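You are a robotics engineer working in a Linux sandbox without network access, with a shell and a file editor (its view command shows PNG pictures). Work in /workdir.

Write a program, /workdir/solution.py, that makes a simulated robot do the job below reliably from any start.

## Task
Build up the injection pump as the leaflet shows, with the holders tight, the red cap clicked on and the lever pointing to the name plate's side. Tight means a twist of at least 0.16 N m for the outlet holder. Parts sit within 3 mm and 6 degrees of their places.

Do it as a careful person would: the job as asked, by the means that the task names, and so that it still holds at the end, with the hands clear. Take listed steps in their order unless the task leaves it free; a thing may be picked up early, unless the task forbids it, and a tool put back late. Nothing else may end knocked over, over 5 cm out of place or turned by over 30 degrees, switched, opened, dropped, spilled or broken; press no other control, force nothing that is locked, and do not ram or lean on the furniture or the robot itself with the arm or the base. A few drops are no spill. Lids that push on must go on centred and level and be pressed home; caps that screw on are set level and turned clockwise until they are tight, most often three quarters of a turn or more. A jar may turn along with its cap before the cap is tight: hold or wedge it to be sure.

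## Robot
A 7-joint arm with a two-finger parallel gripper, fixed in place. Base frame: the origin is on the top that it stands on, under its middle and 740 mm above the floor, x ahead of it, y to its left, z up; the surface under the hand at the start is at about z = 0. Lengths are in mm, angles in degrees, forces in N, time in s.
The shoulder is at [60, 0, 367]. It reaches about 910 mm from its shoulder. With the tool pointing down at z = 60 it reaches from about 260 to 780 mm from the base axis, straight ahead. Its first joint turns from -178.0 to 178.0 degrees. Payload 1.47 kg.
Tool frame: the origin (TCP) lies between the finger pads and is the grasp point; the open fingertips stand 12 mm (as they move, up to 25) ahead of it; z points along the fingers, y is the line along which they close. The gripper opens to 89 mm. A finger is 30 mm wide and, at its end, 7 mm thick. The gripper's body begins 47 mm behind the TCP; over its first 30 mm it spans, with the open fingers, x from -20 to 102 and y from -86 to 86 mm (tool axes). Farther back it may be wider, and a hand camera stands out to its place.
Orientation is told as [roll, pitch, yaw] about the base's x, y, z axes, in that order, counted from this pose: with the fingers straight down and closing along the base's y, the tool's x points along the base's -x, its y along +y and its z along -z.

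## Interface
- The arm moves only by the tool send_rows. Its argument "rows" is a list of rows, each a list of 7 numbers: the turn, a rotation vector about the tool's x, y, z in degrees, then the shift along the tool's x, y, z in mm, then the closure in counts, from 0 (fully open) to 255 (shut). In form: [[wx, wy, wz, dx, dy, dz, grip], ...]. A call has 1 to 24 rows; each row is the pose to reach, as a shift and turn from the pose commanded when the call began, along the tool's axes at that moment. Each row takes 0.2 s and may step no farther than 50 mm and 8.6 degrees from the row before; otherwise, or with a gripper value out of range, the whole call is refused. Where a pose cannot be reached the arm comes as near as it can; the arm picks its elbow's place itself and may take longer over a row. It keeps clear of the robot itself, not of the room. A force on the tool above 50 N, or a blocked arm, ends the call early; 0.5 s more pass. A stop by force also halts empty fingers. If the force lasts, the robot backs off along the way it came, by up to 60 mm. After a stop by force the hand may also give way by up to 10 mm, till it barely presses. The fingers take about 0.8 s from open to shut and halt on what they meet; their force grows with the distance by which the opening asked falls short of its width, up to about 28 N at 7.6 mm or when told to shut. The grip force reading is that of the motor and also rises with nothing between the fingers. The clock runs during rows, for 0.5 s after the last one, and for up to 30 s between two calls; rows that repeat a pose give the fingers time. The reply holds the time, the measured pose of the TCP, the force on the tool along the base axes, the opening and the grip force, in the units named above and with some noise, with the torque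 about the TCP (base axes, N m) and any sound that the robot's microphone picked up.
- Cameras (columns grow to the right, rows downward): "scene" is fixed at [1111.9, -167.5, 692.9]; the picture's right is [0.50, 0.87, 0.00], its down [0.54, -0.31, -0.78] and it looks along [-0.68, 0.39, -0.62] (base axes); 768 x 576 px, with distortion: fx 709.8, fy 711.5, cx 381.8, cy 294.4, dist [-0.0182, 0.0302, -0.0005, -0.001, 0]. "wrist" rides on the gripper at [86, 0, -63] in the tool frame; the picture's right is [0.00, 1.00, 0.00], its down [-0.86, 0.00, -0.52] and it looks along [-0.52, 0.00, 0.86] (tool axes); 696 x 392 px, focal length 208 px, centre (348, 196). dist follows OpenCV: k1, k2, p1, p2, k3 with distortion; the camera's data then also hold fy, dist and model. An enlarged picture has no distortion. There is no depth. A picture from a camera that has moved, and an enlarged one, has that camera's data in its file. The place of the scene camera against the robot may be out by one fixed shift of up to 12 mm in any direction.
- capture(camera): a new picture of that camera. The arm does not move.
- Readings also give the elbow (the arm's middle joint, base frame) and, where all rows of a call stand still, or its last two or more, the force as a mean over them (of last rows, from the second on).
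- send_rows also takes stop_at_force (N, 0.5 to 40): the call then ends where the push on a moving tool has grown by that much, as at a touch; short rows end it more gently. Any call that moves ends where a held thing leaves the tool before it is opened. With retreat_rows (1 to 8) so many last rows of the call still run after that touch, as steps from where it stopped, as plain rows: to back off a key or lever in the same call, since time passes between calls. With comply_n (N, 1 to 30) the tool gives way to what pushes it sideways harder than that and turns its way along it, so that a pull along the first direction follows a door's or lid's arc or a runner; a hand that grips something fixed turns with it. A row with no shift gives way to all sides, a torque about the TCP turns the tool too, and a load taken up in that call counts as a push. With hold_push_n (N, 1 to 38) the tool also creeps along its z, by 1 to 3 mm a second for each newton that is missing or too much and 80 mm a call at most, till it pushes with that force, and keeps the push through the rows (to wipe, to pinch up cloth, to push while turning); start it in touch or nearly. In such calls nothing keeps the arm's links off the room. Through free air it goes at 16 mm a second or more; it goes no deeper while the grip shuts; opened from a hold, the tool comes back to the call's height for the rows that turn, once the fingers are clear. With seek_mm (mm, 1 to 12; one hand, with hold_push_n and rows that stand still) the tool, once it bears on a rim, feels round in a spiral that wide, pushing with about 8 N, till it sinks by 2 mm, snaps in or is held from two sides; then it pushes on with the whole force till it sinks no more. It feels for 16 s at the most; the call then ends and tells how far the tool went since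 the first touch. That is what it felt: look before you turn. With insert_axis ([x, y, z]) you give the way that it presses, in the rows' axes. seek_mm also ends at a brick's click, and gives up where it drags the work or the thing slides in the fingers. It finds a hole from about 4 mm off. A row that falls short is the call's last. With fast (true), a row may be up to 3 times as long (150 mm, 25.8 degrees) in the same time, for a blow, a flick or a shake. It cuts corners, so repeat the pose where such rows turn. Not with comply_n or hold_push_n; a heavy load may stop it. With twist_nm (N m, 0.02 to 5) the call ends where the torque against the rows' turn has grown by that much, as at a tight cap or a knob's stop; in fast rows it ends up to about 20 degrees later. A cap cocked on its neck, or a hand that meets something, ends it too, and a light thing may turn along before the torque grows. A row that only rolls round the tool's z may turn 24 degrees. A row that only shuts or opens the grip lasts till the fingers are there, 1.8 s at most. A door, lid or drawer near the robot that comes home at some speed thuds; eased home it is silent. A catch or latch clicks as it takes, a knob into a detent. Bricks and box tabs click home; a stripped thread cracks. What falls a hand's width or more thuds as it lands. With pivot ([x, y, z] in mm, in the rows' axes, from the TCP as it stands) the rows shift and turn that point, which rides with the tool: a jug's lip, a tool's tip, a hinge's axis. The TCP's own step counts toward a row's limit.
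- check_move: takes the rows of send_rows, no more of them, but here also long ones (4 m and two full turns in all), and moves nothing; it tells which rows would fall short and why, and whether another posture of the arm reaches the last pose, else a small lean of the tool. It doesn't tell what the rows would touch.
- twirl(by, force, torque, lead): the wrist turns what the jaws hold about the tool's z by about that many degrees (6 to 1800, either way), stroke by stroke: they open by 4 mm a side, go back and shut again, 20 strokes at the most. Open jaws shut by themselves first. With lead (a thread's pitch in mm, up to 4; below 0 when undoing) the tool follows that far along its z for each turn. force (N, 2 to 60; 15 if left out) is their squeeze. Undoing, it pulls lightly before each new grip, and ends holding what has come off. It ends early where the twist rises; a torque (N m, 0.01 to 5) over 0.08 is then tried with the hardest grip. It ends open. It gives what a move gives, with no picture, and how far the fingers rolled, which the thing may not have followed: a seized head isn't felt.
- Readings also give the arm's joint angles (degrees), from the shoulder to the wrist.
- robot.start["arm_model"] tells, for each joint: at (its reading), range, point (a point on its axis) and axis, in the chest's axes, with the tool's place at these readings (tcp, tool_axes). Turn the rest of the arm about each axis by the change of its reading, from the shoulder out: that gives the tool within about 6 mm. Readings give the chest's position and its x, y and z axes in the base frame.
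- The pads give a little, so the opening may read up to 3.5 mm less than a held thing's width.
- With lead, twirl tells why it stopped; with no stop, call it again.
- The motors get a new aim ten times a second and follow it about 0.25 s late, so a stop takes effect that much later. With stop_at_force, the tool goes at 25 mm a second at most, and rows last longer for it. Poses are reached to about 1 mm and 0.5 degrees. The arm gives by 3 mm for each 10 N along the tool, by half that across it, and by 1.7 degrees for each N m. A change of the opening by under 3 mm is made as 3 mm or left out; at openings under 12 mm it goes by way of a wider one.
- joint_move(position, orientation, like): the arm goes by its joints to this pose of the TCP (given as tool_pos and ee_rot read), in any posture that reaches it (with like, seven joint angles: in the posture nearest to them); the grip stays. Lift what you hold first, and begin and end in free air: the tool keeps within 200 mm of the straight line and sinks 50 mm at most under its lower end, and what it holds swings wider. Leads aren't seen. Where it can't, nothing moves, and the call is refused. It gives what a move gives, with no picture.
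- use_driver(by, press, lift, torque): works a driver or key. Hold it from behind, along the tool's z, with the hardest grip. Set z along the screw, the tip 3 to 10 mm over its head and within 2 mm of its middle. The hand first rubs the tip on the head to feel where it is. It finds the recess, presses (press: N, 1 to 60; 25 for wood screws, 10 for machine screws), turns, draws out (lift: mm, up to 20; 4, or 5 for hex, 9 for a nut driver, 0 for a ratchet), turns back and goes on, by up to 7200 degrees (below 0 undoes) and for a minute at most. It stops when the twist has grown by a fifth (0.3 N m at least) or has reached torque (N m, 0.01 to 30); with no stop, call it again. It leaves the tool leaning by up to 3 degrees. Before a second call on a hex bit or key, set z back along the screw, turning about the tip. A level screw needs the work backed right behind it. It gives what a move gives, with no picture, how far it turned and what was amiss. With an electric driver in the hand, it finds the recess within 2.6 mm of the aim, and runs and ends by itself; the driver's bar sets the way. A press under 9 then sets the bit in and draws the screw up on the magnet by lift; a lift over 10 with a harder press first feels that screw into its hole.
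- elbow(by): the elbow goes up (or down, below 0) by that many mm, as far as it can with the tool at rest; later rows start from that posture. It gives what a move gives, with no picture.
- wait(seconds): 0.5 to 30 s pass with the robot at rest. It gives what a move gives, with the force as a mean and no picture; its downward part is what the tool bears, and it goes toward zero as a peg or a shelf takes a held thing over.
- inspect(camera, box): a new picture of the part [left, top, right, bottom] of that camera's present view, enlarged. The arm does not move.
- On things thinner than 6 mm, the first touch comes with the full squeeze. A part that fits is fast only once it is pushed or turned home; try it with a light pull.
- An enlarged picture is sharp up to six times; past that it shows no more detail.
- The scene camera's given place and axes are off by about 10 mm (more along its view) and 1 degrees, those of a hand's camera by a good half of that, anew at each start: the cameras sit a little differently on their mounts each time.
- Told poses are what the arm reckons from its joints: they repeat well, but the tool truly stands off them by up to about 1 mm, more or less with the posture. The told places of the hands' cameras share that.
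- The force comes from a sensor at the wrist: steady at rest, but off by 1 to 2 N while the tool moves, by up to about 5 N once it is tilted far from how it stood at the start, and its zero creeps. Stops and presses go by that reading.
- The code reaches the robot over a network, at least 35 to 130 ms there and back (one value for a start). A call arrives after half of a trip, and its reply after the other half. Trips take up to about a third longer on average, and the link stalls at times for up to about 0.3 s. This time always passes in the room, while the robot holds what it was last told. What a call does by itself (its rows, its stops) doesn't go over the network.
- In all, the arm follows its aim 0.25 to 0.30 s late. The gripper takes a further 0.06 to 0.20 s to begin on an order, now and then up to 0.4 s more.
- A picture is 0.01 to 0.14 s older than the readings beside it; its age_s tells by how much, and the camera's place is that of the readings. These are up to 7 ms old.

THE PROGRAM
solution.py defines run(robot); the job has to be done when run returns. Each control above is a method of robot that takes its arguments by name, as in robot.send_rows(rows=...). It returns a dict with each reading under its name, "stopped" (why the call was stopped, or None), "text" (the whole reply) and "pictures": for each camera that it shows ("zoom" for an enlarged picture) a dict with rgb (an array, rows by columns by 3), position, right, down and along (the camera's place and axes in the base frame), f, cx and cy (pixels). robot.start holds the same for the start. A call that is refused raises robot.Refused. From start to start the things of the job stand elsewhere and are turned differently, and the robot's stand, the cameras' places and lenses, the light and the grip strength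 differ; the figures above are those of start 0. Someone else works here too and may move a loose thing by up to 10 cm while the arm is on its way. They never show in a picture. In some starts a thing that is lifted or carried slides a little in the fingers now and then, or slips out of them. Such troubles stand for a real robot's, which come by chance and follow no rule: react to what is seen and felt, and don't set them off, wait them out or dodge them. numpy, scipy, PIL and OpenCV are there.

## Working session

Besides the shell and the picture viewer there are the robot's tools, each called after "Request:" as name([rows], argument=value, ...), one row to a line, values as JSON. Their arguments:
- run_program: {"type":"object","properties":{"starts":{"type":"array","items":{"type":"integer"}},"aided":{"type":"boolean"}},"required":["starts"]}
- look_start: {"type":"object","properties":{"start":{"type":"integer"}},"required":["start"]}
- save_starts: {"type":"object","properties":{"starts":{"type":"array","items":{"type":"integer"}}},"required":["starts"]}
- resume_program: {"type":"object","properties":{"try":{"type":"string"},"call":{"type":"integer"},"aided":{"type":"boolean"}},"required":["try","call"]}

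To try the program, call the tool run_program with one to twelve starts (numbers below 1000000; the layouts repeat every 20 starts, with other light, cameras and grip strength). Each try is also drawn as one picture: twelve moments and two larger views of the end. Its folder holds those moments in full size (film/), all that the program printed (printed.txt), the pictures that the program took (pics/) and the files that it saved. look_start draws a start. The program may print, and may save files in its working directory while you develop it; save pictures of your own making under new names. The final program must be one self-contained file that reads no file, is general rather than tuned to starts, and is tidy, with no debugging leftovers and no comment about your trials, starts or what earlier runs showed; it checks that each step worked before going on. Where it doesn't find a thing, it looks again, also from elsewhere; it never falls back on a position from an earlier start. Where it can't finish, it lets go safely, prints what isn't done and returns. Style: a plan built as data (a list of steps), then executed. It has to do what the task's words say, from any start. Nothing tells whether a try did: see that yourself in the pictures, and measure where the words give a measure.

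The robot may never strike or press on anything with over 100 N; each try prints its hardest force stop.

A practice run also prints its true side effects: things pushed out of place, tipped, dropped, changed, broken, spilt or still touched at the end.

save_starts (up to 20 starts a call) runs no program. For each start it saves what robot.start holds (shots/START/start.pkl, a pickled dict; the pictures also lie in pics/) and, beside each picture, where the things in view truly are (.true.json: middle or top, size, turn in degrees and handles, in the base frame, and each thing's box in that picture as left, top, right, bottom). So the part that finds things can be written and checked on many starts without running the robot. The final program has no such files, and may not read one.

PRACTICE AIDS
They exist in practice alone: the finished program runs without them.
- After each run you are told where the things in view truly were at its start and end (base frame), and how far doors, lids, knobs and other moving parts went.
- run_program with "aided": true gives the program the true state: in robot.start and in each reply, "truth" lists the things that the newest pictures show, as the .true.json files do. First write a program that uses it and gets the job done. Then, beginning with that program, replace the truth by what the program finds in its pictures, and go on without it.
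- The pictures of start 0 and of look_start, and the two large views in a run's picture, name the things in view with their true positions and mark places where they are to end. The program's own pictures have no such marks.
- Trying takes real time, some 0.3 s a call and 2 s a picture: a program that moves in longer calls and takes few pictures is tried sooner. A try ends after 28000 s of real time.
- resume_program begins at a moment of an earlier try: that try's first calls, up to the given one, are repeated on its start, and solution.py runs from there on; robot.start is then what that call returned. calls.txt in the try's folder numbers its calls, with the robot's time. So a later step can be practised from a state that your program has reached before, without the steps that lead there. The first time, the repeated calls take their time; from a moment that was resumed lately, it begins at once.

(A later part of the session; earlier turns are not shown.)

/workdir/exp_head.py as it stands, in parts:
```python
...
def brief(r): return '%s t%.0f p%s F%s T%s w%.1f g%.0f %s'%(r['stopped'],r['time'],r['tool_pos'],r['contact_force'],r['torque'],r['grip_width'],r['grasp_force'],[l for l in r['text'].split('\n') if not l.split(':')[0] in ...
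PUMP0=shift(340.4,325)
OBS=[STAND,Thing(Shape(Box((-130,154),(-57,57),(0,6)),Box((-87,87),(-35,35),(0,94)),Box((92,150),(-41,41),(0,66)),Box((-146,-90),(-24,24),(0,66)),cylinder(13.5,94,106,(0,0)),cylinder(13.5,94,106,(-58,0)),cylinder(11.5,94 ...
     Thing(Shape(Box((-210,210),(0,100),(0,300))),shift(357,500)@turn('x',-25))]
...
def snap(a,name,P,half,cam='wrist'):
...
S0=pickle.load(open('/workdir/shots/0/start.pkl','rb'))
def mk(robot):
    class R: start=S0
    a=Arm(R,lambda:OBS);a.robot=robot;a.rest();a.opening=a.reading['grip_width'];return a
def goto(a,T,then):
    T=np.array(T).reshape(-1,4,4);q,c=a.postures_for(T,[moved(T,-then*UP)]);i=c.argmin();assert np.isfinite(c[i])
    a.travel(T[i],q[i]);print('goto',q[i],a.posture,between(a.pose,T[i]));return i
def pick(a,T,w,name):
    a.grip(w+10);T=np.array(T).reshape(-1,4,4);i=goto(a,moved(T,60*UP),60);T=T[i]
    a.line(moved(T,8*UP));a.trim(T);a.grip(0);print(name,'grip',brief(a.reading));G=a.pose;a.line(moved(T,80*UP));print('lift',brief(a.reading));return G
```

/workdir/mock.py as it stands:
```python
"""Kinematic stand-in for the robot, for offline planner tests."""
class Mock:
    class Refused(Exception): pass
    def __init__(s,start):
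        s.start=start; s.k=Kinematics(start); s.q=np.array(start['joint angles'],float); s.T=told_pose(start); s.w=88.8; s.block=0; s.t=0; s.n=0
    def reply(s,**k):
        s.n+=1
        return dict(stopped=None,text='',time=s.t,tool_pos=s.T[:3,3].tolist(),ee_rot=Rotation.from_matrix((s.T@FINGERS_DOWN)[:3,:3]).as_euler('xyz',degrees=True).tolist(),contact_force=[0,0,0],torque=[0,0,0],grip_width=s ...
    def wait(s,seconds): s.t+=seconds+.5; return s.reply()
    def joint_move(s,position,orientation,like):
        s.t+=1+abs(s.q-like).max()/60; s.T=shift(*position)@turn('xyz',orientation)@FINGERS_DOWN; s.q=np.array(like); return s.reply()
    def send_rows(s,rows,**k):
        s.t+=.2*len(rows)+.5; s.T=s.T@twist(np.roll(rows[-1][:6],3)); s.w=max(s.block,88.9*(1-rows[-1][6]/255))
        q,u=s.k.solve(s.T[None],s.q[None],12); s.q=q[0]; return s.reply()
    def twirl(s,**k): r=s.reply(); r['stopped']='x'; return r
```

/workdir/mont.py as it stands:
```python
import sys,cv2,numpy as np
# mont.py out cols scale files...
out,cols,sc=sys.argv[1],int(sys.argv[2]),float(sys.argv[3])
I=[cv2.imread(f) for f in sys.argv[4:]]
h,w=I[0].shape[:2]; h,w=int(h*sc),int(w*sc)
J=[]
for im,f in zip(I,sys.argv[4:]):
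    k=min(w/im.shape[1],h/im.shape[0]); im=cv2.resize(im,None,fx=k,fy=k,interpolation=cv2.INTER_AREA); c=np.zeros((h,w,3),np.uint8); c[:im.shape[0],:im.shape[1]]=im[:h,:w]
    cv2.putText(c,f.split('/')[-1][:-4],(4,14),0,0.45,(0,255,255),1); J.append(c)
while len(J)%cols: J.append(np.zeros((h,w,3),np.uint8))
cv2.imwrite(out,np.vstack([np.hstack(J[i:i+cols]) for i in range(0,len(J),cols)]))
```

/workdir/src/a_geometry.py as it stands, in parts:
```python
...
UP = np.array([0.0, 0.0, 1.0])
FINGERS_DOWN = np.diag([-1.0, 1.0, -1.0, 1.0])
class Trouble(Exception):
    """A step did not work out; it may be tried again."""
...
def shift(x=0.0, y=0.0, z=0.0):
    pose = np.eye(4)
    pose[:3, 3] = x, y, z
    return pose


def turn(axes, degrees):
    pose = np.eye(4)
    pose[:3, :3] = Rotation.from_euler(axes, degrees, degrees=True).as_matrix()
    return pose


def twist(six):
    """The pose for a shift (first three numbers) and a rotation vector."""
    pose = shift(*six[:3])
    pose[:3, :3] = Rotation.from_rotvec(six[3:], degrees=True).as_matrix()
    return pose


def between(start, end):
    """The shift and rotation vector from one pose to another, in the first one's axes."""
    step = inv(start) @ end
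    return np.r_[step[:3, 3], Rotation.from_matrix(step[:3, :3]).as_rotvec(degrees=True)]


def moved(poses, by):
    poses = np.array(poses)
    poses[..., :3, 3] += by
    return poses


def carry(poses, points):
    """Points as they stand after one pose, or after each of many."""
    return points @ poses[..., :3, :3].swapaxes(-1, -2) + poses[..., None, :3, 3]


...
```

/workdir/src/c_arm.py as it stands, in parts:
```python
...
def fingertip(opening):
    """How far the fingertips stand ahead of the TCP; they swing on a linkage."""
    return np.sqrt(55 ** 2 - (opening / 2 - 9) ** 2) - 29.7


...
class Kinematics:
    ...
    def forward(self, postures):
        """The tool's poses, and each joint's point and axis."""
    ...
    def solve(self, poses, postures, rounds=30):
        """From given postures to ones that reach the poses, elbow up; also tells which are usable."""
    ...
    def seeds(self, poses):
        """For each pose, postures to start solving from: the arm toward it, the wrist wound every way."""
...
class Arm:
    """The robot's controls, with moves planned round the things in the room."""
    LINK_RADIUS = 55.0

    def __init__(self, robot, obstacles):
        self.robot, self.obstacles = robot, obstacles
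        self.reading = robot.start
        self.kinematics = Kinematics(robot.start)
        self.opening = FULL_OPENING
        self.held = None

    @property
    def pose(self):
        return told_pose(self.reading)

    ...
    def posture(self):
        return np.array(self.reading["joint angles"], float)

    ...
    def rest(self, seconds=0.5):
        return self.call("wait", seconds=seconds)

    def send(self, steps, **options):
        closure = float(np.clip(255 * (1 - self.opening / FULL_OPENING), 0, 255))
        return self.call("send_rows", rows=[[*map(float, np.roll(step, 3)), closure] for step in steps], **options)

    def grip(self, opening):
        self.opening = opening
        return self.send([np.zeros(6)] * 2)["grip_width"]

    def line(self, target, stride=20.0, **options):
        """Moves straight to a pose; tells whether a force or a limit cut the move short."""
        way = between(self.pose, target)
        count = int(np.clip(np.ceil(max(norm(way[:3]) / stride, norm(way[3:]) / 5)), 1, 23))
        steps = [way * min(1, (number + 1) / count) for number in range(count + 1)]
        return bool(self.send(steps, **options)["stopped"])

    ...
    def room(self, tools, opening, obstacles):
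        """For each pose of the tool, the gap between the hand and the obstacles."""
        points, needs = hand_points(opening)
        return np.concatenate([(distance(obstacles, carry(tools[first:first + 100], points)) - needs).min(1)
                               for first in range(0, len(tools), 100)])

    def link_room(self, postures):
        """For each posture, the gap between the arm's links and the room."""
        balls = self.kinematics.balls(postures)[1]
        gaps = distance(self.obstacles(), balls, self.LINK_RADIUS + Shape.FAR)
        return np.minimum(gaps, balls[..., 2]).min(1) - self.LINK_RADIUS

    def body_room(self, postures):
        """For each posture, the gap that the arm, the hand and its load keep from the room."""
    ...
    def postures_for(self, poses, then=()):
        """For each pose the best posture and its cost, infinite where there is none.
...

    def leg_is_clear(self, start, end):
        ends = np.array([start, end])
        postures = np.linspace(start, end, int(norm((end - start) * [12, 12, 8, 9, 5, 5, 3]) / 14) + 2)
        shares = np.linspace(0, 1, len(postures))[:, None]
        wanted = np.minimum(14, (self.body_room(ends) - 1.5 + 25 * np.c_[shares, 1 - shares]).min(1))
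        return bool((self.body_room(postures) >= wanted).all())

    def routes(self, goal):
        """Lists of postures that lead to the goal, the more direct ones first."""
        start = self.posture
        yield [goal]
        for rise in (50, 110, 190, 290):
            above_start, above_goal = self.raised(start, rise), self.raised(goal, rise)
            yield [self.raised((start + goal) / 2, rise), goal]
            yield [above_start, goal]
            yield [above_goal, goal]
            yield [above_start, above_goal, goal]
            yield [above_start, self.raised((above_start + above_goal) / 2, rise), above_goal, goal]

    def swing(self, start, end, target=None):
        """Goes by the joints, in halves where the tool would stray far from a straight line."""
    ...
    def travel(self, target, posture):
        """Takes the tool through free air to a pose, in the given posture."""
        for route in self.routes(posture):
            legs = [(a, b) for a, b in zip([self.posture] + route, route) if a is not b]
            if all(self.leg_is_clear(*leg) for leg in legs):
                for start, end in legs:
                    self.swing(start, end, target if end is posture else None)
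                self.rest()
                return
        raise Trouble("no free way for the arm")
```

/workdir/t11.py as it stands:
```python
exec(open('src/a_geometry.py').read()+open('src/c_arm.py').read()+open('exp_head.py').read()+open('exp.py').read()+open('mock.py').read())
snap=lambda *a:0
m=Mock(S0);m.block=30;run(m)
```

Request:
resume_program(try="009_start0", call=58)

```text
start 0: the program ran to its end; ended at 252 s after 52 calls; force stops 0; side effects: none; picture: runs/012_start0/film.png
truly, at the start (base frame, mm): pumping element middle [610.0, 71.0, 26.0], turned 35.0 degrees; delivery valve middle [590.0, 325.0, 53.0], turned 0.0 degrees; delivery spring middle [590.0, 275.0, 57.0], turned 0.0 degrees; pumping element middle [754.0, 206.0, 26.0], turned 20.0 degrees; delivery valve middle [640.0, 325.0, 53.0], turned 0.0 degrees; delivery spring middle [640.0, 275.0, 57.0], turned 0.0 degrees; pumping element middle [441.0, 223.0, 26.0], turned -107.0 degrees; delivery valve middle [690.0, 325.0, 53.0], turned 0.0 degrees; delivery spring middle [690.0, 275.0, 57.0], turned 0.0 degrees; dipstick middle [751.0, 393.0, 8.0], turned -147.0 degrees; speed lever middle [194.0, 123.0, 8.0], turned 140.0 degrees; outlet holder middle [407.0, 44.0, 17.0], turned 89.0 degrees; outlet holder middle [311.0, 201.0, 17.0], turned 50.0 degrees; outlet holder middle [518.0, 408.0, 17.0], turned 94.0 degrees; breather cap middle [443.0, 427.0, 10.0], turned -33.0 degrees; pump parts block middle [640.0, 300.0, 27.0], turned 0.0 degrees
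truly, at the end (base frame, mm): pumping element middle [754.0, 206.0, 26.0], turned 20.0 degrees; delivery valve middle [640.0, 325.0, 53.0], turned 0.0 degrees; delivery spring middle [640.0, 275.0, 57.0], turned 0.0 degrees; pumping element middle [441.0, 223.0, 26.0], turned -107.0 degrees; delivery valve middle [690.0, 325.0, 53.0], turned 0.0 degrees; delivery spring middle [690.0, 275.0, 57.0], turned 0.0 degrees; dipstick middle [751.0, 393.0, 8.0], turned -147.0 degrees; speed lever middle [194.0, 123.0, 8.0], turned 140.0 degrees; outlet holder middle [398.0, 325.0, 133.0], turned -70.0 degrees; outlet holder middle [311.0, 201.0, 17.0], turned 50.0 degrees; outlet holder middle [518.0, 408.0, 17.0], turned 94.0 degrees; breather cap middle [443.0, 427.0, 10.0], turned -33.0 degrees; leaflet middle [357.0, 597.0, 133.0], turned 3.0 degrees; pump parts block middle [640.0, 300.0, 27.0], turned 0.0 degrees; pump nut middle [55.0, 300.0, 90.0], turned 0.0 degrees; pump end plate middle [-5.0, 300.0, 81.0], turned 0.0 degrees
0.7  36.7]
 [  0.7   0.   -0.7  30.4]] [[407.1   8.5  24.3]
 [407.3  29.1   2.5]
 [407.3  23.4 136.2]]
[[ -0.   -1.   -0.  407.6]
 [ -0.7   0.   -0.7  57.4]
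 [  0.7   0.   -0.7   8.6]] [[407.3  29.1   2.5]
 [407.5  49.7 -19.3]
 [407.5  44.  114.4]]
goto [ 52.5  27.9 -24.6 135.9 -38.2  50.4 151.7] [ 52.5  28.  -24.6 135.9 -38.3  50.5 151.8] [-0.2  0.1 -0.2 -0.1 -0.1  0. ]
hol grip None t81 p[407.2, 37.0, 31.2] F[-0.2, 0.8, 0.3] T[-0.03, -0.04, 0.08] w33.6 g28 []
lift None t83 p[407.3, 37.3, 110.3] F[-0.1, 0.7, -2.1] T[-0.07, -0.03, 0.06] w33.6 g28 []
goto [ 24.6  10.4  -0.3 135.2  71.   53.   44.2] [ 25.1  10.4  -0.7 135.1  71.   52.9  44.4] [-0.1  0.5 -0.5 -0.1 -0.1 -0.1]
in1 31.568764488373773 None t98 p[401.6, 311.0, 151.7] F[0.2, -0.3, -1.6] T[-0.07, -0.07, 0.0] w33.6 g28 []
in2 stopped in row 18: the force on the tool changed by as much as was asked; the commanded pose now lies on the row's line, as far along as the tool got t102 p[401.8, 311.7, 131.4] F[-0.1, -0.6, 0.7] T[-0.03, -0.05, 0.02] w33.6 g28 ["stopped in row 18: the force on the tool changed by as much as was asked; the commanded pose now lies on the row's line, as far along as the tool got"]
open None t104 p[401.8, 311.7, 131.3] F[0.3, -0.2, 0.7] T[-0.06, -0.04, 0.01] w44.5 g0 []
goto [ 43.2   6.2   0.7 124.8  -0.1  49.1  73.9] [ 40.9   6.1   2.9 124.8  -0.3  49.   74.1] [-0.1 -0.   0.1 -0.1  0.1 -0.1]
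None t119 p[399.3, 325.2, 173.5] F[-0.1, 0.2, 0.5] T[-0.04, -0.01, 0.01] w41.2 g0 []
None t149 p[398.4, 324.7, 172.0] F[0.0, 0.3, 0.2] T[-0.05, 0.0, 0.01] w45.6 g0 ['fingers rolled: 360.0', 'strokes: 4'] [0.2, -0.6, 149.3] [37.4, 13.9, 6.3, 127.7, -1.6, 38.8, 75.5]
None t178 p[398.4, 324.9, 170.4] F[-0.2, 0.3, 0.3] T[-0.06, -0.04, 0.0] w41.6 g0 ['fingers rolled: 360.0', 'strokes: 4'] [0.1, -0.7, 149.2] [35.7, 14.0, 8.0, 127.9, -2.0, 38.5, 75.8]
None t208 p[398.9, 324.7, 169.6] F[-0.2, 0.2, 0.4] T[-0.05, -0.04, 0.0] w41.6 g0 ['fingers rolled: 360.0', 'strokes: 4'] [-0.2, -1.1, 149.2] [34.6, 14.2, 8.9, 128.0, -1.7, 38.1, 75.3]
None t237 p[398.5, 324.5, 168.2] F[-0.2, 0.3, 0.4] T[-0.06, -0.02, 0.0] w41.6 g0 ['fingers rolled: 360.0', 'strokes: 4'] [-0.4, -1.2, 149.1] [34.1, 14.2, 9.3, 128.3, -1.7, 37.6, 75.4]
the twist at the wrist rose to the torque asked for t250 p[398.5, 324.6, 168.1] F[0.1, 0.2, 0.1] T[-0.05, 0.03, 0.02] w41.6 g0 ['fingers rolled: 2.0', 'strokes: 2', 'stopped: the twist at the wrist rose to the torque asked for'] [-0.1, -1.1, 140.9] [35.3, 14.3, 8.2, 128.1, -1.5, 37.8, 83.5]
```

```bash
cd /workdir/runs/012_start0; python3 ../../mont.py ../../my/a.png 3 0.85 hol_lift.png hol_hover.png hol_in.png hol_rel.png hol_top.png hol_done.png hol_scene.png tw0.png tw4.png; tail -25 calls.txt
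```

```text
86 106.4 s wait
87 106.5 s inspect
88 106.7 s inspect
89 109.2 s joint_move
90 110.3 s wait
91 110.4 s inspect
92 111.5 s send_rows
93 115.1 s send_rows
94 116.1 s send_rows
95 117.1 s send_rows
96 118.0 s send_rows
97 119.0 s send_rows
98 148.6 s twirl
99 148.6 s inspect
100 177.9 s twirl
101 178.0 s inspect
102 207.6 s twirl
103 207.6 s inspect
104 237.1 s twirl
105 237.1 s inspect
106 249.5 s twirl
107 249.5 s inspect
108 251.2 s send_rows
109 252.2 s wait
110 252.3 s inspect
```

View /workdir/my/a.png

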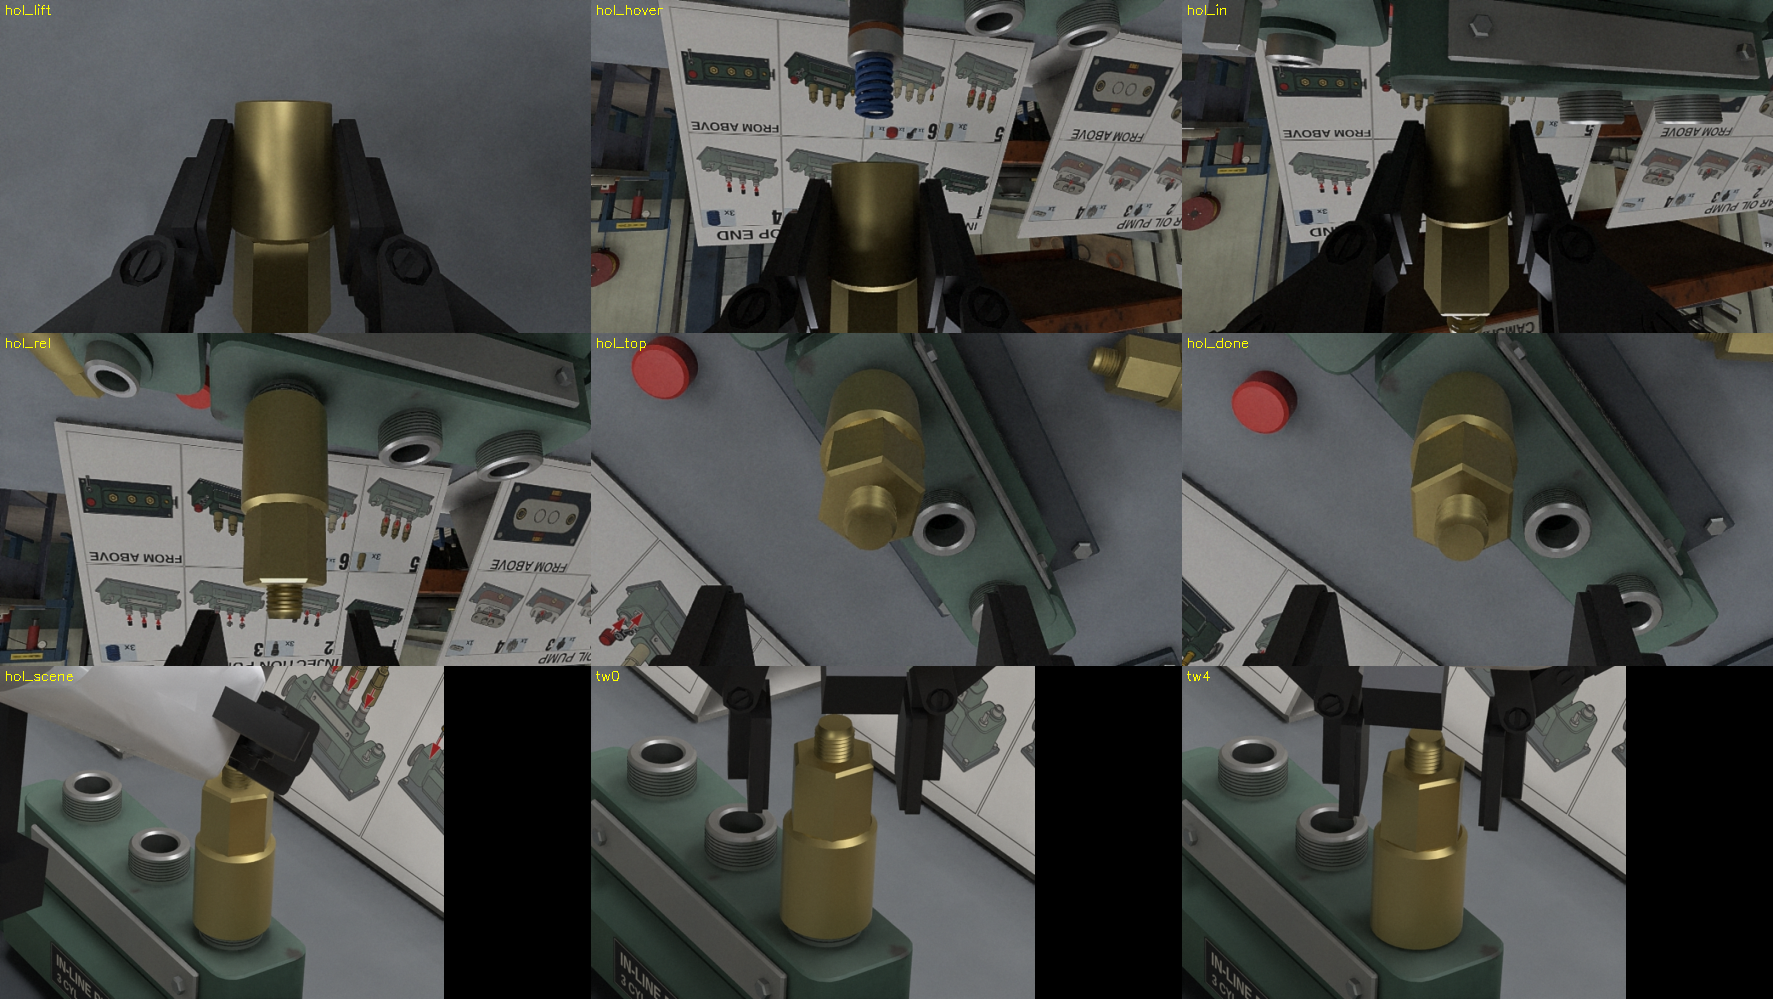

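```bash
cd /workdir; sed -i 's/cylinder(11.5,94,155,(58,0))/cylinder(17,94,174,(58,0))/' exp_head.py
cat > exp.py <<'E'
def run(robot):
    a=mk(robot);np.set_printoptions(precision=2)
    T0=shift(398,250,230)@turn('z',140)@FINGERS_DOWN;goto(a,T0,30);C=T0.copy()
    print('start',between(C,a.pose))
    for d,n in [((0,0,0),2),((0,0,0),2),((.5,0,0),2),((.5,0,0),2),((0,0,0),2),((-1,0,0),2),((0,1,0),2),((0,-.5,0),2),((0,0,3),2),((0,0,3),3),((0,0,10),4),((0,0,10),6),((0,0,0),2),((0,0,-30),2),((0,0,0),2)]:
        w=np.r_[d,0,0,0];a.send([w*min(1,(i+1)/(n-1)) for i in range(n)]);C=C@twist(w);e=between(C,a.pose);a.rest();print(d,n,e,between(C,a.pose)[:3],a.posture[2])
    np.set_printoptions(precision=1)
    L=shift(183.5,110.2,0)@turn('z',50.3)
    g=shift(z=2.5+fingertip(22))@FINGERS_DOWN
    T=pick(a,[L@turn('z',y)@g for y in (0,180)],22,'lever');g=inv(L)@T
    S=PUMP0@shift(128,-22,71)@turn('z',-90)@g
    goto(a,moved(S,35*UP),35);a.line(moved(S,20*UP));snap(a,'lev_hover',(PUMP0@shift(128,-22,90))[:3,3],40)
    a.line(moved(S,-2*UP),1.5,stop_at_force=8,comply_n=2);print('lev in',S[:3,3],brief(a.reading))
    a.grip(32);a.line(moved(a.pose,50*UP));snap(a,'lev_done',(PUMP0@shift(128,-22,80))[:3,3],40)
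    K=shift(443.5,427.2,0);g=shift(z=4+fingertip(29))@FINGERS_DOWN
    T=pick(a,[K@turn('z',y)@g for y in (90,120)],29,'cap');g=inv(K)@T
    S=PUMP0@shift(128,20,67)@g
    goto(a,moved(S,35*UP),35);a.line(moved(S,20*UP));snap(a,'cap_hover',(PUMP0@shift(128,20,90))[:3,3],40)
    a.line(moved(S,-2*UP),1.5,stop_at_force=6,comply_n=2);print('cap in',S[:3,3],brief(a.reading))
    a.grip(39);a.line(moved(a.pose,50*UP));snap(a,'cap_rel',(PUMP0@shift(128,20,80))[:3,3],40)
    a.grip(12);a.line(moved(S,25*UP));a.line(moved(S,0*UP),1.5,stop_at_force=4);print('touch',brief(a.reading))
    for f in (15,30,38):
        a.send([np.zeros(6)]*8,hold_push_n=f);print('push',f,brief(a.reading))
    a.line(moved(a.pose,50*UP));snap(a,'cap_done',(PUMP0@shift(128,20,80))[:3,3],40)
    D=shift(769.3,365.7,10.2)@turn('z',123.6)@turn('y',93.7);t=fingertip(13)
    G=shift(5.3,0,55)@turn('y',-60)@FINGERS_DOWN@shift(15,0,-t)
    print(carry(D@G,np.array([[15,0,t],[-15,0,t],[86,0,-63]])))
    T=pick(a,D@G,13,'dip');g=inv(D)@T;snap(a,'dip_lift',carry(a.pose,np.array([[0,0,15.]]))[0],60)
    C=np.array([PUMP0@shift(-112,0,28)@turn('z',y)@g for y in (60,45)])
    i=goto(a,moved(C,55*UP),45);a.line(moved(C[i],43*UP));snap(a,'dip_hover',(PUMP0@shift(-112,0,85))[:3,3],50)
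    a.line(moved(C[i],10*UP),1.5,stop_at_force=6,comply_n=2);print('dip in',C[i][:3,3],brief(a.reading))
    a.grip(23);a.line(moved(a.pose,60*UP));snap(a,'dip_rel',(PUMP0@shift(-112,0,80))[:3,3],40)
E
python3 t11.py | tail -8| cut -c1-150; cat src/a_geometry.py src/c_arm.py exp_head.py exp.py > solution.py
```

```text
(0, -0.5, 0) 2 [-0. -0.  0.  0.  0. -0.] [-0. -0.  0.] 0.009476381929615965
(0, 0, 3) 2 [-0. -0.  0.  0.  0. -0.] [-0. -0.  0.] 0.005536988418711012
(0, 0, 3) 3 [-0. -0.  0.  0.  0. -0.] [-0. -0.  0.] 0.0032494707615078225
(0, 0, 10) 4 [-0. -0.  0.  0.  0. -0.] [-0. -0.  0.] 0.002014249500416023
(0, 0, 10) 6 [-0. -0.  0.  0.  0. -0.] [-0. -0.  0.] 0.0013124811716465777
(0, 0, 0) 2 [-0. -0.  0.  0.  0. -0.] [-0. -0.  0.] 0.0007610795238904534
(0, 0, -30) 2 [-0. -0.  0.  0.  0. -0.] [-0. -0.  0.] -4.334504723937245e-05
(0, 0, 0) 2 [-0. -0.  0.  0.  0. -0.] [-0. -0.  0.] -2.5177478960058927e-05Traceback (most recent call last):
  File "/workdir/t11.py", line 3, in <module>
    m=Mock(S0);m.block=30;run(m)
                          ~~~^^^
  File "<string>", line 523, in run
  File "<string>", line 512, in pick
  File "<string>", line 509, in goto
AssertionError
```

```bash
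cd /workdir; cat > t10.py <<'E'
exec(open('src/a_geometry.py').read()+open('src/c_arm.py').read()+open('exp_head.py').read())
class Rb: start=S0
a=Arm(Rb,lambda:OBS); k=a.kinematics
L=shift(183.5,110.2,0)@turn('z',50.3)
g=shift(z=2.5+fingertip(22))@FINGERS_DOWN
for y in (0,180):
  for pitch in (0,20,-20):
    P=moved(L@turn('z',y)@turn('y',pitch)@g,0*UP)[None]
    s=k.seeds(P)[0];q,u=k.solve(np.repeat(P,len(s),0),s);print(y,pitch,a.room(P,32,OBS));print(np.c_[q,u,a.link_room(q), [norm(between(x,P[0])) for x in k.forward(q)[0]]][[0,1,2,4,7]])
E
python3 t10.py
```

```text
0 0 [-18.8]
[[  18.9   21.7    5.7  161.1 -142.5    3.4  -63.6    1.    30.     0. ]
 [  23.    21.9    3.7  160.2 -146.8    2.4  -57.1    1.    30.     0. ]
 [  15.5   26.9   34.3  180.2   34.1  -27.1  145.5    0.   -41.3    0. ]
 [  15.5   26.9   34.3  180.2   34.1  -27.1  145.5    0.   -41.3    0. ]
 [  60.7   21.8   -3.7  160.3  146.3    2.5   40.6    1.    30.     0. ]]
0 20 [9.2]
[[  -3.    23.1   32.2  163.6  -51.7   24.7 -149.     1.    30.     0. ]
 [ 123.2  -79.3 -112.5  159.5  -91.7   84.7 -130.2    1.    30.     0. ]
 [  86.8   22.   -28.7  165.    40.4   20.3  146.8    1.    30.     0. ]
 [  86.7   22.   -28.7  165.    40.3   20.3  146.8    1.    30.     0. ]
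 [ -32.4  -81.9  113.3  159.5   91.4   84.   120.1    1.    -6.6    0. ]]
0 -20 [-36.3]
[[  33.    15.8    3.5  174.6 -187.8   30.1   -6.8    0.   -47.9    0. ]
 [ -20.    22.6   34.2  174.  -180.4   28.6  -39.5    0.   -47.9    0. ]
 [   9.6   68.6   11.9  181.4   -1.1  -85.6  142.3    0.  -107.1    0. ]
 [  66.8   16.8  -19.   175.3  169.1   31.8    9.5    0.   -47.9    0. ]
 [  55.6   16.1  -11.7  175.   170.1   31.2    3.9    0.   -47.9    0. ]]
180 0 [-4.1]
[[  49.2   22.4   -9.7  181.9   -9.   -24.3   -2.     0.   -30.6    0. ]
 [  56.8   23.5  -19.9  181.5  -18.7  -24.9    5.2    0.   -36.2    0. ]
 [  19.4   21.7    5.4  161.1 -142.5    3.3  116.6    1.    30.     0. ]
 [  41.7   22.1    0.2  182.1    0.2  -24.1   -8.7    0.   -31.5    0. ]
 [  32.2   22.7   12.9  181.8   12.   -24.4  -17.2    0.   -32.1    0. ]]
180 20 [-18.4]
[[  14.4   67.8    9.3  181.3   -2.3  -85.7  -33.2    0.  -101.6    0. ]
 [   9.3   68.7   12.2  181.4   -0.8  -85.6  -38.     0.  -107.7    0. ]
 [ -58.8   38.    41.6  174.9 -170.6   30.9   96.4    0.   -47.9    0. ]
 [  18.8   67.3    6.8  181.3   -3.5  -85.9  -29.1    0.  -106.5    0. ]
 [ 105.7   24.   -39.7  176.5  165.9   35.3 -146.4    0.   -47.9    0. ]]
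180 -20 [11.8]
[[ 40.7  17.2   0.7 167.1 -12.   15.8   3.3   1.   30.    0. ]
 [ 36.6  17.4   3.4 166.9 -16.5  16.1   6.4   1.   30.    0. ]
 [ 58.2  17.6 -10.1 167.2   8.4  15.6 -10.8   1.   30.    0. ]
 [ 41.8  17.2   0.1 167.1 -10.9  15.7   2.5   1.   30.    0. ]
 [ 48.2  17.2  -3.9 167.3  -3.5  15.5  -2.6   1.   30.    0. ]]
```

```bash
cd /workdir; python3 - <<'E'
s=open('exp.py').read()
s=s.replace("g=shift(z=2.5+fingertip(22))@FINGERS_DOWN\n    T=pick(a,[L@turn('z',y)@g for y in (0,180)],22,'lever')","g=shift(z=7.5)@turn('y',-20)@shift(z=fingertip(22))@FINGERS_DOWN\n    T=pick(a,[L@turn('z',y)@g for y in (180,)],22,'lever')")
open('exp.py','w').write(s)
E
python3 t11.py | tail -22| cut -c1-150; cat src/a_geometry.py src/c_arm.py exp_head.py exp.py > solution.py
```

```text
goto [ 36.54  -1.35  -0.02 135.79   0.05  45.58  76.45] [ 36.54  -1.35  -0.02 135.79   0.05  45.58  76.45] [ 0.  0.  0.  0.  0. -0.]
start [ 0.  0.  0.  0.  0. -0.]
(0, 0, 0) 2 [ 0.  0.  0.  0.  0. -0.] [0. 0. 0.] -0.010475376705512365
(0, 0, 0) 2 [ 0.  0.  0.  0.  0. -0.] [0. 0. 0.] -0.0060788535819767285
(0.5, 0, 0) 2 [ 0.  0.  0.  0.  0. -0.] [0. 0. 0.] -0.0248101374926926
(0.5, 0, 0) 2 [ 0.  0.  0.  0.  0. -0.] [0. 0. 0.] -0.03565971116676483
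(0, 0, 0) 2 [ 0.  0.  0.  0.  0. -0.] [0. 0. 0.] -0.020692169972437915
(-1, 0, 0) 2 [ 0.  0.  0.  0.  0. -0.] [0. 0. 0.] 0.030517605351856433
(0, 1, 0) 2 [-0. -0.  0.  0.  0. -0.] [-0. -0.  0.] 0.007479716086383463
(0, -0.5, 0) 2 [-0. -0.  0.  0.  0. -0.] [-0. -0.  0.] 0.009476381929615965
(0, 0, 3) 2 [-0. -0.  0.  0.  0. -0.] [-0. -0.  0.] 0.005536988418711012
(0, 0, 3) 3 [-0. -0.  0.  0.  0. -0.] [-0. -0.  0.] 0.0032494707615078225
(0, 0, 10) 4 [-0. -0.  0.  0.  0. -0.] [-0. -0.  0.] 0.002014249500416023
(0, 0, 10) 6 [-0. -0.  0.  0.  0. -0.] [-0. -0.  0.] 0.0013124811716465777
(0, 0, 0) 2 [-0. -0.  0.  0.  0. -0.] [-0. -0.  0.] 0.0007610795238904534
(0, 0, -30) 2 [-0. -0.  0.  0.  0. -0.] [-0. -0.  0.] -4.334504723937245e-05
(0, 0, 0) 2 [-0. -0.  0.  0.  0. -0.] [-0. -0.  0.] -2.5177478960058927e-05
goto [ 43.8  -4.5   0.2 170.7  -3.9  33.8  -2.8] [ 43.8  -4.5   0.2 170.7  -3.9  33.8  -2.8] [ 0. -0.  0.  0. -0.  0.]
lever grip None t45 p[189.0193809058756, 116.84812643447138, 31.24004136157338] F[0, 0, 0] T[0, 0, 0] w30.0 g0 ['']
lift None t46 p[189.01938090587564, 116.84812643447137, 111.24004136157335] F[0, 0, 0] T[0, 0, 0] w30.0 g0 ['']Traceback (most recent call last):
  File "/workdir/t11.py", line 3, in <module>
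    m=Mock(S0);m.block=30;run(m)
                          ~~~^^^
  File "<string>", line 525, in run
  File "<string>", line 510, in goto
  File "<string>", line 483, in travel
Trouble: no free way for the arm
```

```bash
cd /workdir; cat > t10.py <<'E'
exec(open('src/a_geometry.py').read()+open('src/c_arm.py').read()+open('exp_head.py').read())
class Rb: start=S0
a=Arm(Rb,lambda:OBS); k=a.kinematics
g=turn('z',180)@shift(z=7.5)@turn('y',-20)@shift(z=fingertip(22))@FINGERS_DOWN
S=PUMP0@shift(128,-22,71)@turn('z',-90)@g
for h in (0,35):
    P=moved(S,h*UP)[None];print(P[0],a.room(P,30,OBS));q,c=a.postures_for(P);print(q,c,a.link_room(q))
a.reading=dict(a.reading,grip_width=30)
q0=np.array([43.8,-4.5,0.2,170.7,-3.9,33.8,-2.8]);print(a.body_room(np.array([q0,q[0]])))
a.reading['joint angles']=q0
for r in a.routes(q[0]):
    print([ (a.body_room(np.linspace(x,y,20)).min().round(),a.leg_is_clear(x,y)) for x,y in zip([q0]+r,r)])
E
python3 t10.py | sed 's/np.float64//g'
```

```text
[[  0.   -1.   -0.  468.4]
 [ -0.9  -0.    0.3 294.4]
 [ -0.3   0.   -0.9 102.2]
 [  0.    0.    0.    1. ]] [7.6]
[[ 33.3  25.9   0.4 126.9  47.2  22.6  80.3]] [138.9] [30.]
[[  0.   -1.   -0.  468.4]
 [ -0.9  -0.    0.3 294.4]
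 [ -0.3   0.   -0.9 137.2]
 [  0.    0.    0.    1. ]] [10.2]
[[ 33.2  20.5  -0.4 128.2  41.4  26.   86.1]] [136.] [30.]
[22.5 10.2]
[((2.0), False)]
[((22.0), True), ((6.0), False)]
[((22.0), True), ((-2.0), False)]
[((4.0), False), ((10.0), False)]
[((22.0), True), ((6.0), False), ((10.0), False)]
[((22.0), True), ((27.0), True), ((6.0), False), ((10.0), False)]
[((22.0), True), ((-2.0), False)]
[((22.0), True), ((-8.0), False)]
[((16.0), True), ((9.0), False)]
[((22.0), True), ((27.0), True), ((9.0), False)]
[((22.0), True), ((27.0), True), ((27.0), True), ((9.0), False)]
[((22.0), True), ((-2.0), False)]
[((22.0), True), ((-7.0), False)]
[((22.0), True), ((9.0), False)]
[((22.0), True), ((27.0), True), ((9.0), False)]
[((22.0), True), ((27.0), True), ((27.0), True), ((9.0), False)]
[((22.0), True), ((6.0), False)]
[((22.0), True), ((-5.0), False)]
[((22.0), True), ((10.0), False)]
[((22.0), True), ((27.0), True), ((10.0), False)]
[((22.0), True), ((27.0), True), ((27.0), True), ((10.0), False)]
```

```bash
cd /workdir; python3 - <<'E'
s=open('src/c_arm.py').read()
s=s.replace('''    def leg_is_clear(self, start, end):
        ends = np.array([start, end])
''','''    def leg_room(self, start, end, ends):
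        """The smallest gap on a leg; a route may leave and reach a tight spot without being faulted for it."""
''')
old=s[s.index("        postures = np.linspace(start, end, int(norm((end - start) * [12"):s.index("    def routes(self, goal)")]
s=s.replace(old,'''        postures = np.linspace(start, end, int(norm((end - start) * [12, 12, 8, 9, 5, 5, 3]) / 14) + 2)
        from_ends = norm(postures[:, None] - ends, axis=-1)
        allowance = np.maximum(self.WIDE_GAP + 1.5 - self.body_room(ends) - 2 * from_ends, 0).max(1)
        return (self.body_room(postures) + allowance).min()

''')
old=s[s.index("        for route in self.routes(posture):"):]
s=s.replace(old,'''        ends = np.array([self.posture, posture])
        best, best_gap = None, self.NARROW_GAP
        for route in self.routes(posture):
            legs = list(zip([ends[0]] + route, route))
            gap = min(self.leg_room(*leg, ends) for leg in legs)
            if gap > best_gap + 1:
                best, best_gap = legs, gap
            if gap >= self.WIDE_GAP:
                break
        if best is None:
            raise Trouble("no free way for the arm")
        for start, end in best[:-1]:
            self.swing(start, end)
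        self.swing(*best[-1], target)
        self.rest()


''')
s=s.replace("    LINK_RADIUS = 55.0\n","    LINK_RADIUS = 55.0\n    WIDE_GAP, NARROW_GAP = 14.0, 4.0\n")
open('src/c_arm.py','w').write(s)
E
time python3 t11.py | tail -22| cut -c1-150; cat src/a_geometry.py src/c_arm.py exp_head.py exp.py > solution.py
```

```text
(0, 0, 10) 4 [-0. -0.  0.  0.  0. -0.] [-0. -0.  0.] 0.002014249500416023
(0, 0, 10) 6 [-0. -0.  0.  0.  0. -0.] [-0. -0.  0.] 0.0013124811716465777
(0, 0, 0) 2 [-0. -0.  0.  0.  0. -0.] [-0. -0.  0.] 0.0007610795238904534
(0, 0, -30) 2 [-0. -0.  0.  0.  0. -0.] [-0. -0.  0.] -4.334504723937245e-05
(0, 0, 0) 2 [-0. -0.  0.  0.  0. -0.] [-0. -0.  0.] -2.5177478960058927e-05
goto [ 43.8  -4.5   0.2 170.7  -3.9  33.8  -2.8] [ 43.8  -4.5   0.2 170.7  -3.9  33.8  -2.8] [ 0. -0.  0.  0. -0.  0.]
lever grip None t45 p[189.0193809058756, 116.84812643447138, 31.24004136157338] F[0, 0, 0] T[0, 0, 0] w30.0 g0 ['']
lift None t46 p[189.01938090587564, 116.84812643447137, 111.24004136157335] F[0, 0, 0] T[0, 0, 0] w30.0 g0 ['']
goto [ 33.2  20.5  -0.4 128.2  41.4  26.   86.1] [ 33.2  20.5  -0.4 128.2  41.4  26.   86.1] [-0.  0. -0.  0. -0. -0.]
lev in [468.4 294.4 102.2] None t56 p[468.4, 294.35933158413883, 100.24004136157342] F[0, 0, 0] T[0, 0, 0] w30.0 g0 ['']
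goto [ 47.8  39.6   0.3 102.7  -0.3  37.7 108.2] [ 47.8  39.6   0.3 102.7  -0.3  37.7 108.2] [0. 0. 0. 0. 0. 0.]
cap grip None t68 p[443.5, 427.19999999999993, 29.0243090408641] F[0, 0, 0] T[0, 0, 0] w30.0 g0 ['']
lift None t69 p[443.5, 427.19999999999993, 109.0243090408641] F[0, 0, 0] T[0, 0, 0] w30.0 g0 ['']
goto [ 39.8  28.5   0.5 113.3  -0.3  38.1 100.4] [ 39.8  28.5   0.5 113.3  -0.3  38.1 100.4] [0. 0. 0. 0. 0. 0.]
cap in [468.4 345.   96. ] None t77 p[468.4, 344.99999999999994, 94.0243090408641] F[0, 0, 0] T[0, 0, 0] w30.0 g0 ['']
touch None t86 p[468.4, 344.99999999999994, 96.0243090408641] F[0, 0, 0] T[0, 0, 0] w30.0 g0 ['']
push 15 None t88 p[468.4, 344.99999999999994, 96.0243090408641] F[0, 0, 0] T[0, 0, 0] w30.0 g0 ['']
push 30 None t90 p[468.4, 344.99999999999994, 96.0243090408641] F[0, 0, 0] T[0, 0, 0] w30.0 g0 ['']
push 38 None t92 p[468.4, 344.99999999999994, 96.0243090408641] F[0, 0, 0] T[0, 0, 0] w30.0 g0 ['']
[[752.9 390.3  18. ]
 [739.1 411.1   1.4]
 [758.5 381.9 130.8]]Traceback (most recent call last):
  File "/workdir/t11.py", line 3, in <module>
    m=Mock(S0);m.block=30;run(m)
                          ~~~^^^
  File "<string>", line 549, in run
  File "<string>", line 520, in pick
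  File "<string>", line 517, in goto
AssertionError

real	0m1.799s
user	0m1.918s
sys	0m0.056s
```

```bash
cd /workdir; python3 - <<'E'
s=open('exp.py').read()
s=s.replace("    G=shift(5.3,0,55)@","""    E=[D@shift(z=32)@turn('x',90)@turn('z',-90)@turn('x',0) for _ in (0,)][0]
    m=carry(D,np.array([[0,0,32.]]))[0];te=fingertip(64)
    T=shift(m[0],m[1],2.0)@turn('z',123.6-90)@turn('x',-3.7)@turn('y',-45)@FINGERS_DOWN@shift(-15,0,-te)
    print(carry(T,np.array([[15,32,te],[-15,32,te],[15,-32,te],[-15,-32,te],[86,0,-63]])))
    T=shift(m[0],m[1],4.0)@turn('z',123.6+90)@turn('x',3.7)@turn('y',45)@FINGERS_DOWN@shift(-15,0,-te)
    print(carry(T,np.array([[15,32,te],[-15,32,te],[15,-32,te],[-15,-32,te],[86,0,-63]])))
    T=pick(a,T,64,'dipe');g=inv(D)@T;snap(a,'dipe_lift',carry(a.pose,np.array([[0,0,15.]]))[0],60)
    D=shift(520,110,10.2)@turn('z',123.6)@turn('y',93.7)
    goto(a,moved(D@g,40*UP),40);a.line(moved(D@g,8*UP));a.line(moved(D@g,-2*UP),1.5,stop_at_force=3);print('relay',brief(a.reading));D=a.pose@inv(g);print(D)
    a.grip(74);a.line(moved(a.pose,60*UP));a.rest(2);snap(a,'dipe_down',carry(D,np.array([[0,0,32.]]))[0],60);D[2,3]=10.2
    G=shift(5.3,0,55)@""")
open('exp.py','w').write(s)
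E
time python3 t11.py | tail -32| cut -c1-150; cat src/a_geometry.py src/c_arm.py exp_head.py exp.py > solution.py
```

```text
(0, -0.5, 0) 2 [-0. -0.  0.  0.  0. -0.] [-0. -0.  0.] 0.009476381929615965
(0, 0, 3) 2 [-0. -0.  0.  0.  0. -0.] [-0. -0.  0.] 0.005536988418711012
(0, 0, 3) 3 [-0. -0.  0.  0.  0. -0.] [-0. -0.  0.] 0.0032494707615078225
(0, 0, 10) 4 [-0. -0.  0.  0.  0. -0.] [-0. -0.  0.] 0.002014249500416023
(0, 0, 10) 6 [-0. -0.  0.  0.  0. -0.] [-0. -0.  0.] 0.0013124811716465777
(0, 0, 0) 2 [-0. -0.  0.  0.  0. -0.] [-0. -0.  0.] 0.0007610795238904534
(0, 0, -30) 2 [-0. -0.  0.  0.  0. -0.] [-0. -0.  0.] -4.334504723937245e-05
(0, 0, 0) 2 [-0. -0.  0.  0.  0. -0.] [-0. -0.  0.] -2.5177478960058927e-05
goto [ 43.8  -4.5   0.2 170.7  -3.9  33.8  -2.8] [ 43.8  -4.5   0.2 170.7  -3.9  33.8  -2.8] [ 0. -0.  0.  0. -0.  0.]
lever grip None t45 p[189.0193809058756, 116.84812643447138, 31.24004136157338] F[0, 0, 0] T[0, 0, 0] w30.0 g0 ['']
lift None t46 p[189.01938090587564, 116.84812643447137, 111.24004136157335] F[0, 0, 0] T[0, 0, 0] w30.0 g0 ['']
goto [ 33.2  20.5  -0.4 128.2  41.4  26.   86.1] [ 33.2  20.5  -0.4 128.2  41.4  26.   86.1] [-0.  0. -0.  0. -0. -0.]
lev in [468.4 294.4 102.2] None t56 p[468.4, 294.35933158413883, 100.24004136157342] F[0, 0, 0] T[0, 0, 0] w30.0 g0 ['']
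goto [ 47.8  39.6   0.3 102.7  -0.3  37.7 108.2] [ 47.8  39.6   0.3 102.7  -0.3  37.7 108.2] [0. 0. 0. 0. 0. 0.]
cap grip None t68 p[443.5, 427.19999999999993, 29.0243090408641] F[0, 0, 0] T[0, 0, 0] w30.0 g0 ['']
lift None t69 p[443.5, 427.19999999999993, 109.0243090408641] F[0, 0, 0] T[0, 0, 0] w30.0 g0 ['']
goto [ 39.8  28.5   0.5 113.3  -0.3  38.1 100.4] [ 39.8  28.5   0.5 113.3  -0.3  38.1 100.4] [0. 0. 0. 0. 0. 0.]
cap in [468.4 345.   96. ] None t77 p[468.4, 344.99999999999994, 94.0243090408641] F[0, 0, 0] T[0, 0, 0] w30.0 g0 ['']
touch None t86 p[468.4, 344.99999999999994, 96.0243090408641] F[0, 0, 0] T[0, 0, 0] w30.0 g0 ['']
push 15 None t88 p[468.4, 344.99999999999994, 96.0243090408641] F[0, 0, 0] T[0, 0, 0] w30.0 g0 ['']
push 30 None t90 p[468.4, 344.99999999999994, 96.0243090408641] F[0, 0, 0] T[0, 0, 0] w30.0 g0 ['']
push 38 None t92 p[468.4, 344.99999999999994, 96.0243090408641] F[0, 0, 0] T[0, 0, 0] w30.0 g0 ['']
[[734.  418.9  -0.1]
 [750.9 431.8  21.1]
 [769.3 365.7   4.1]
 [786.2 378.6  25.2]
 [660.5 332.4  10.7]]
[[769.3 365.7   6.1]
 [752.4 352.8 -15.1]
 [734.  418.9   1.9]
 [717.  406.  -19.2]
 [740.5 393.4 112.9]]Traceback (most recent call last):
  File "/workdir/t11.py", line 3, in <module>
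    m=Mock(S0);m.block=30;run(m)
                          ~~~^^^
  File "<string>", line 553, in run
  File "<string>", line 520, in pick
  File "<string>", line 517, in goto
AssertionError

real	0m1.773s
user	0m1.875s
sys	0m0.063s
```

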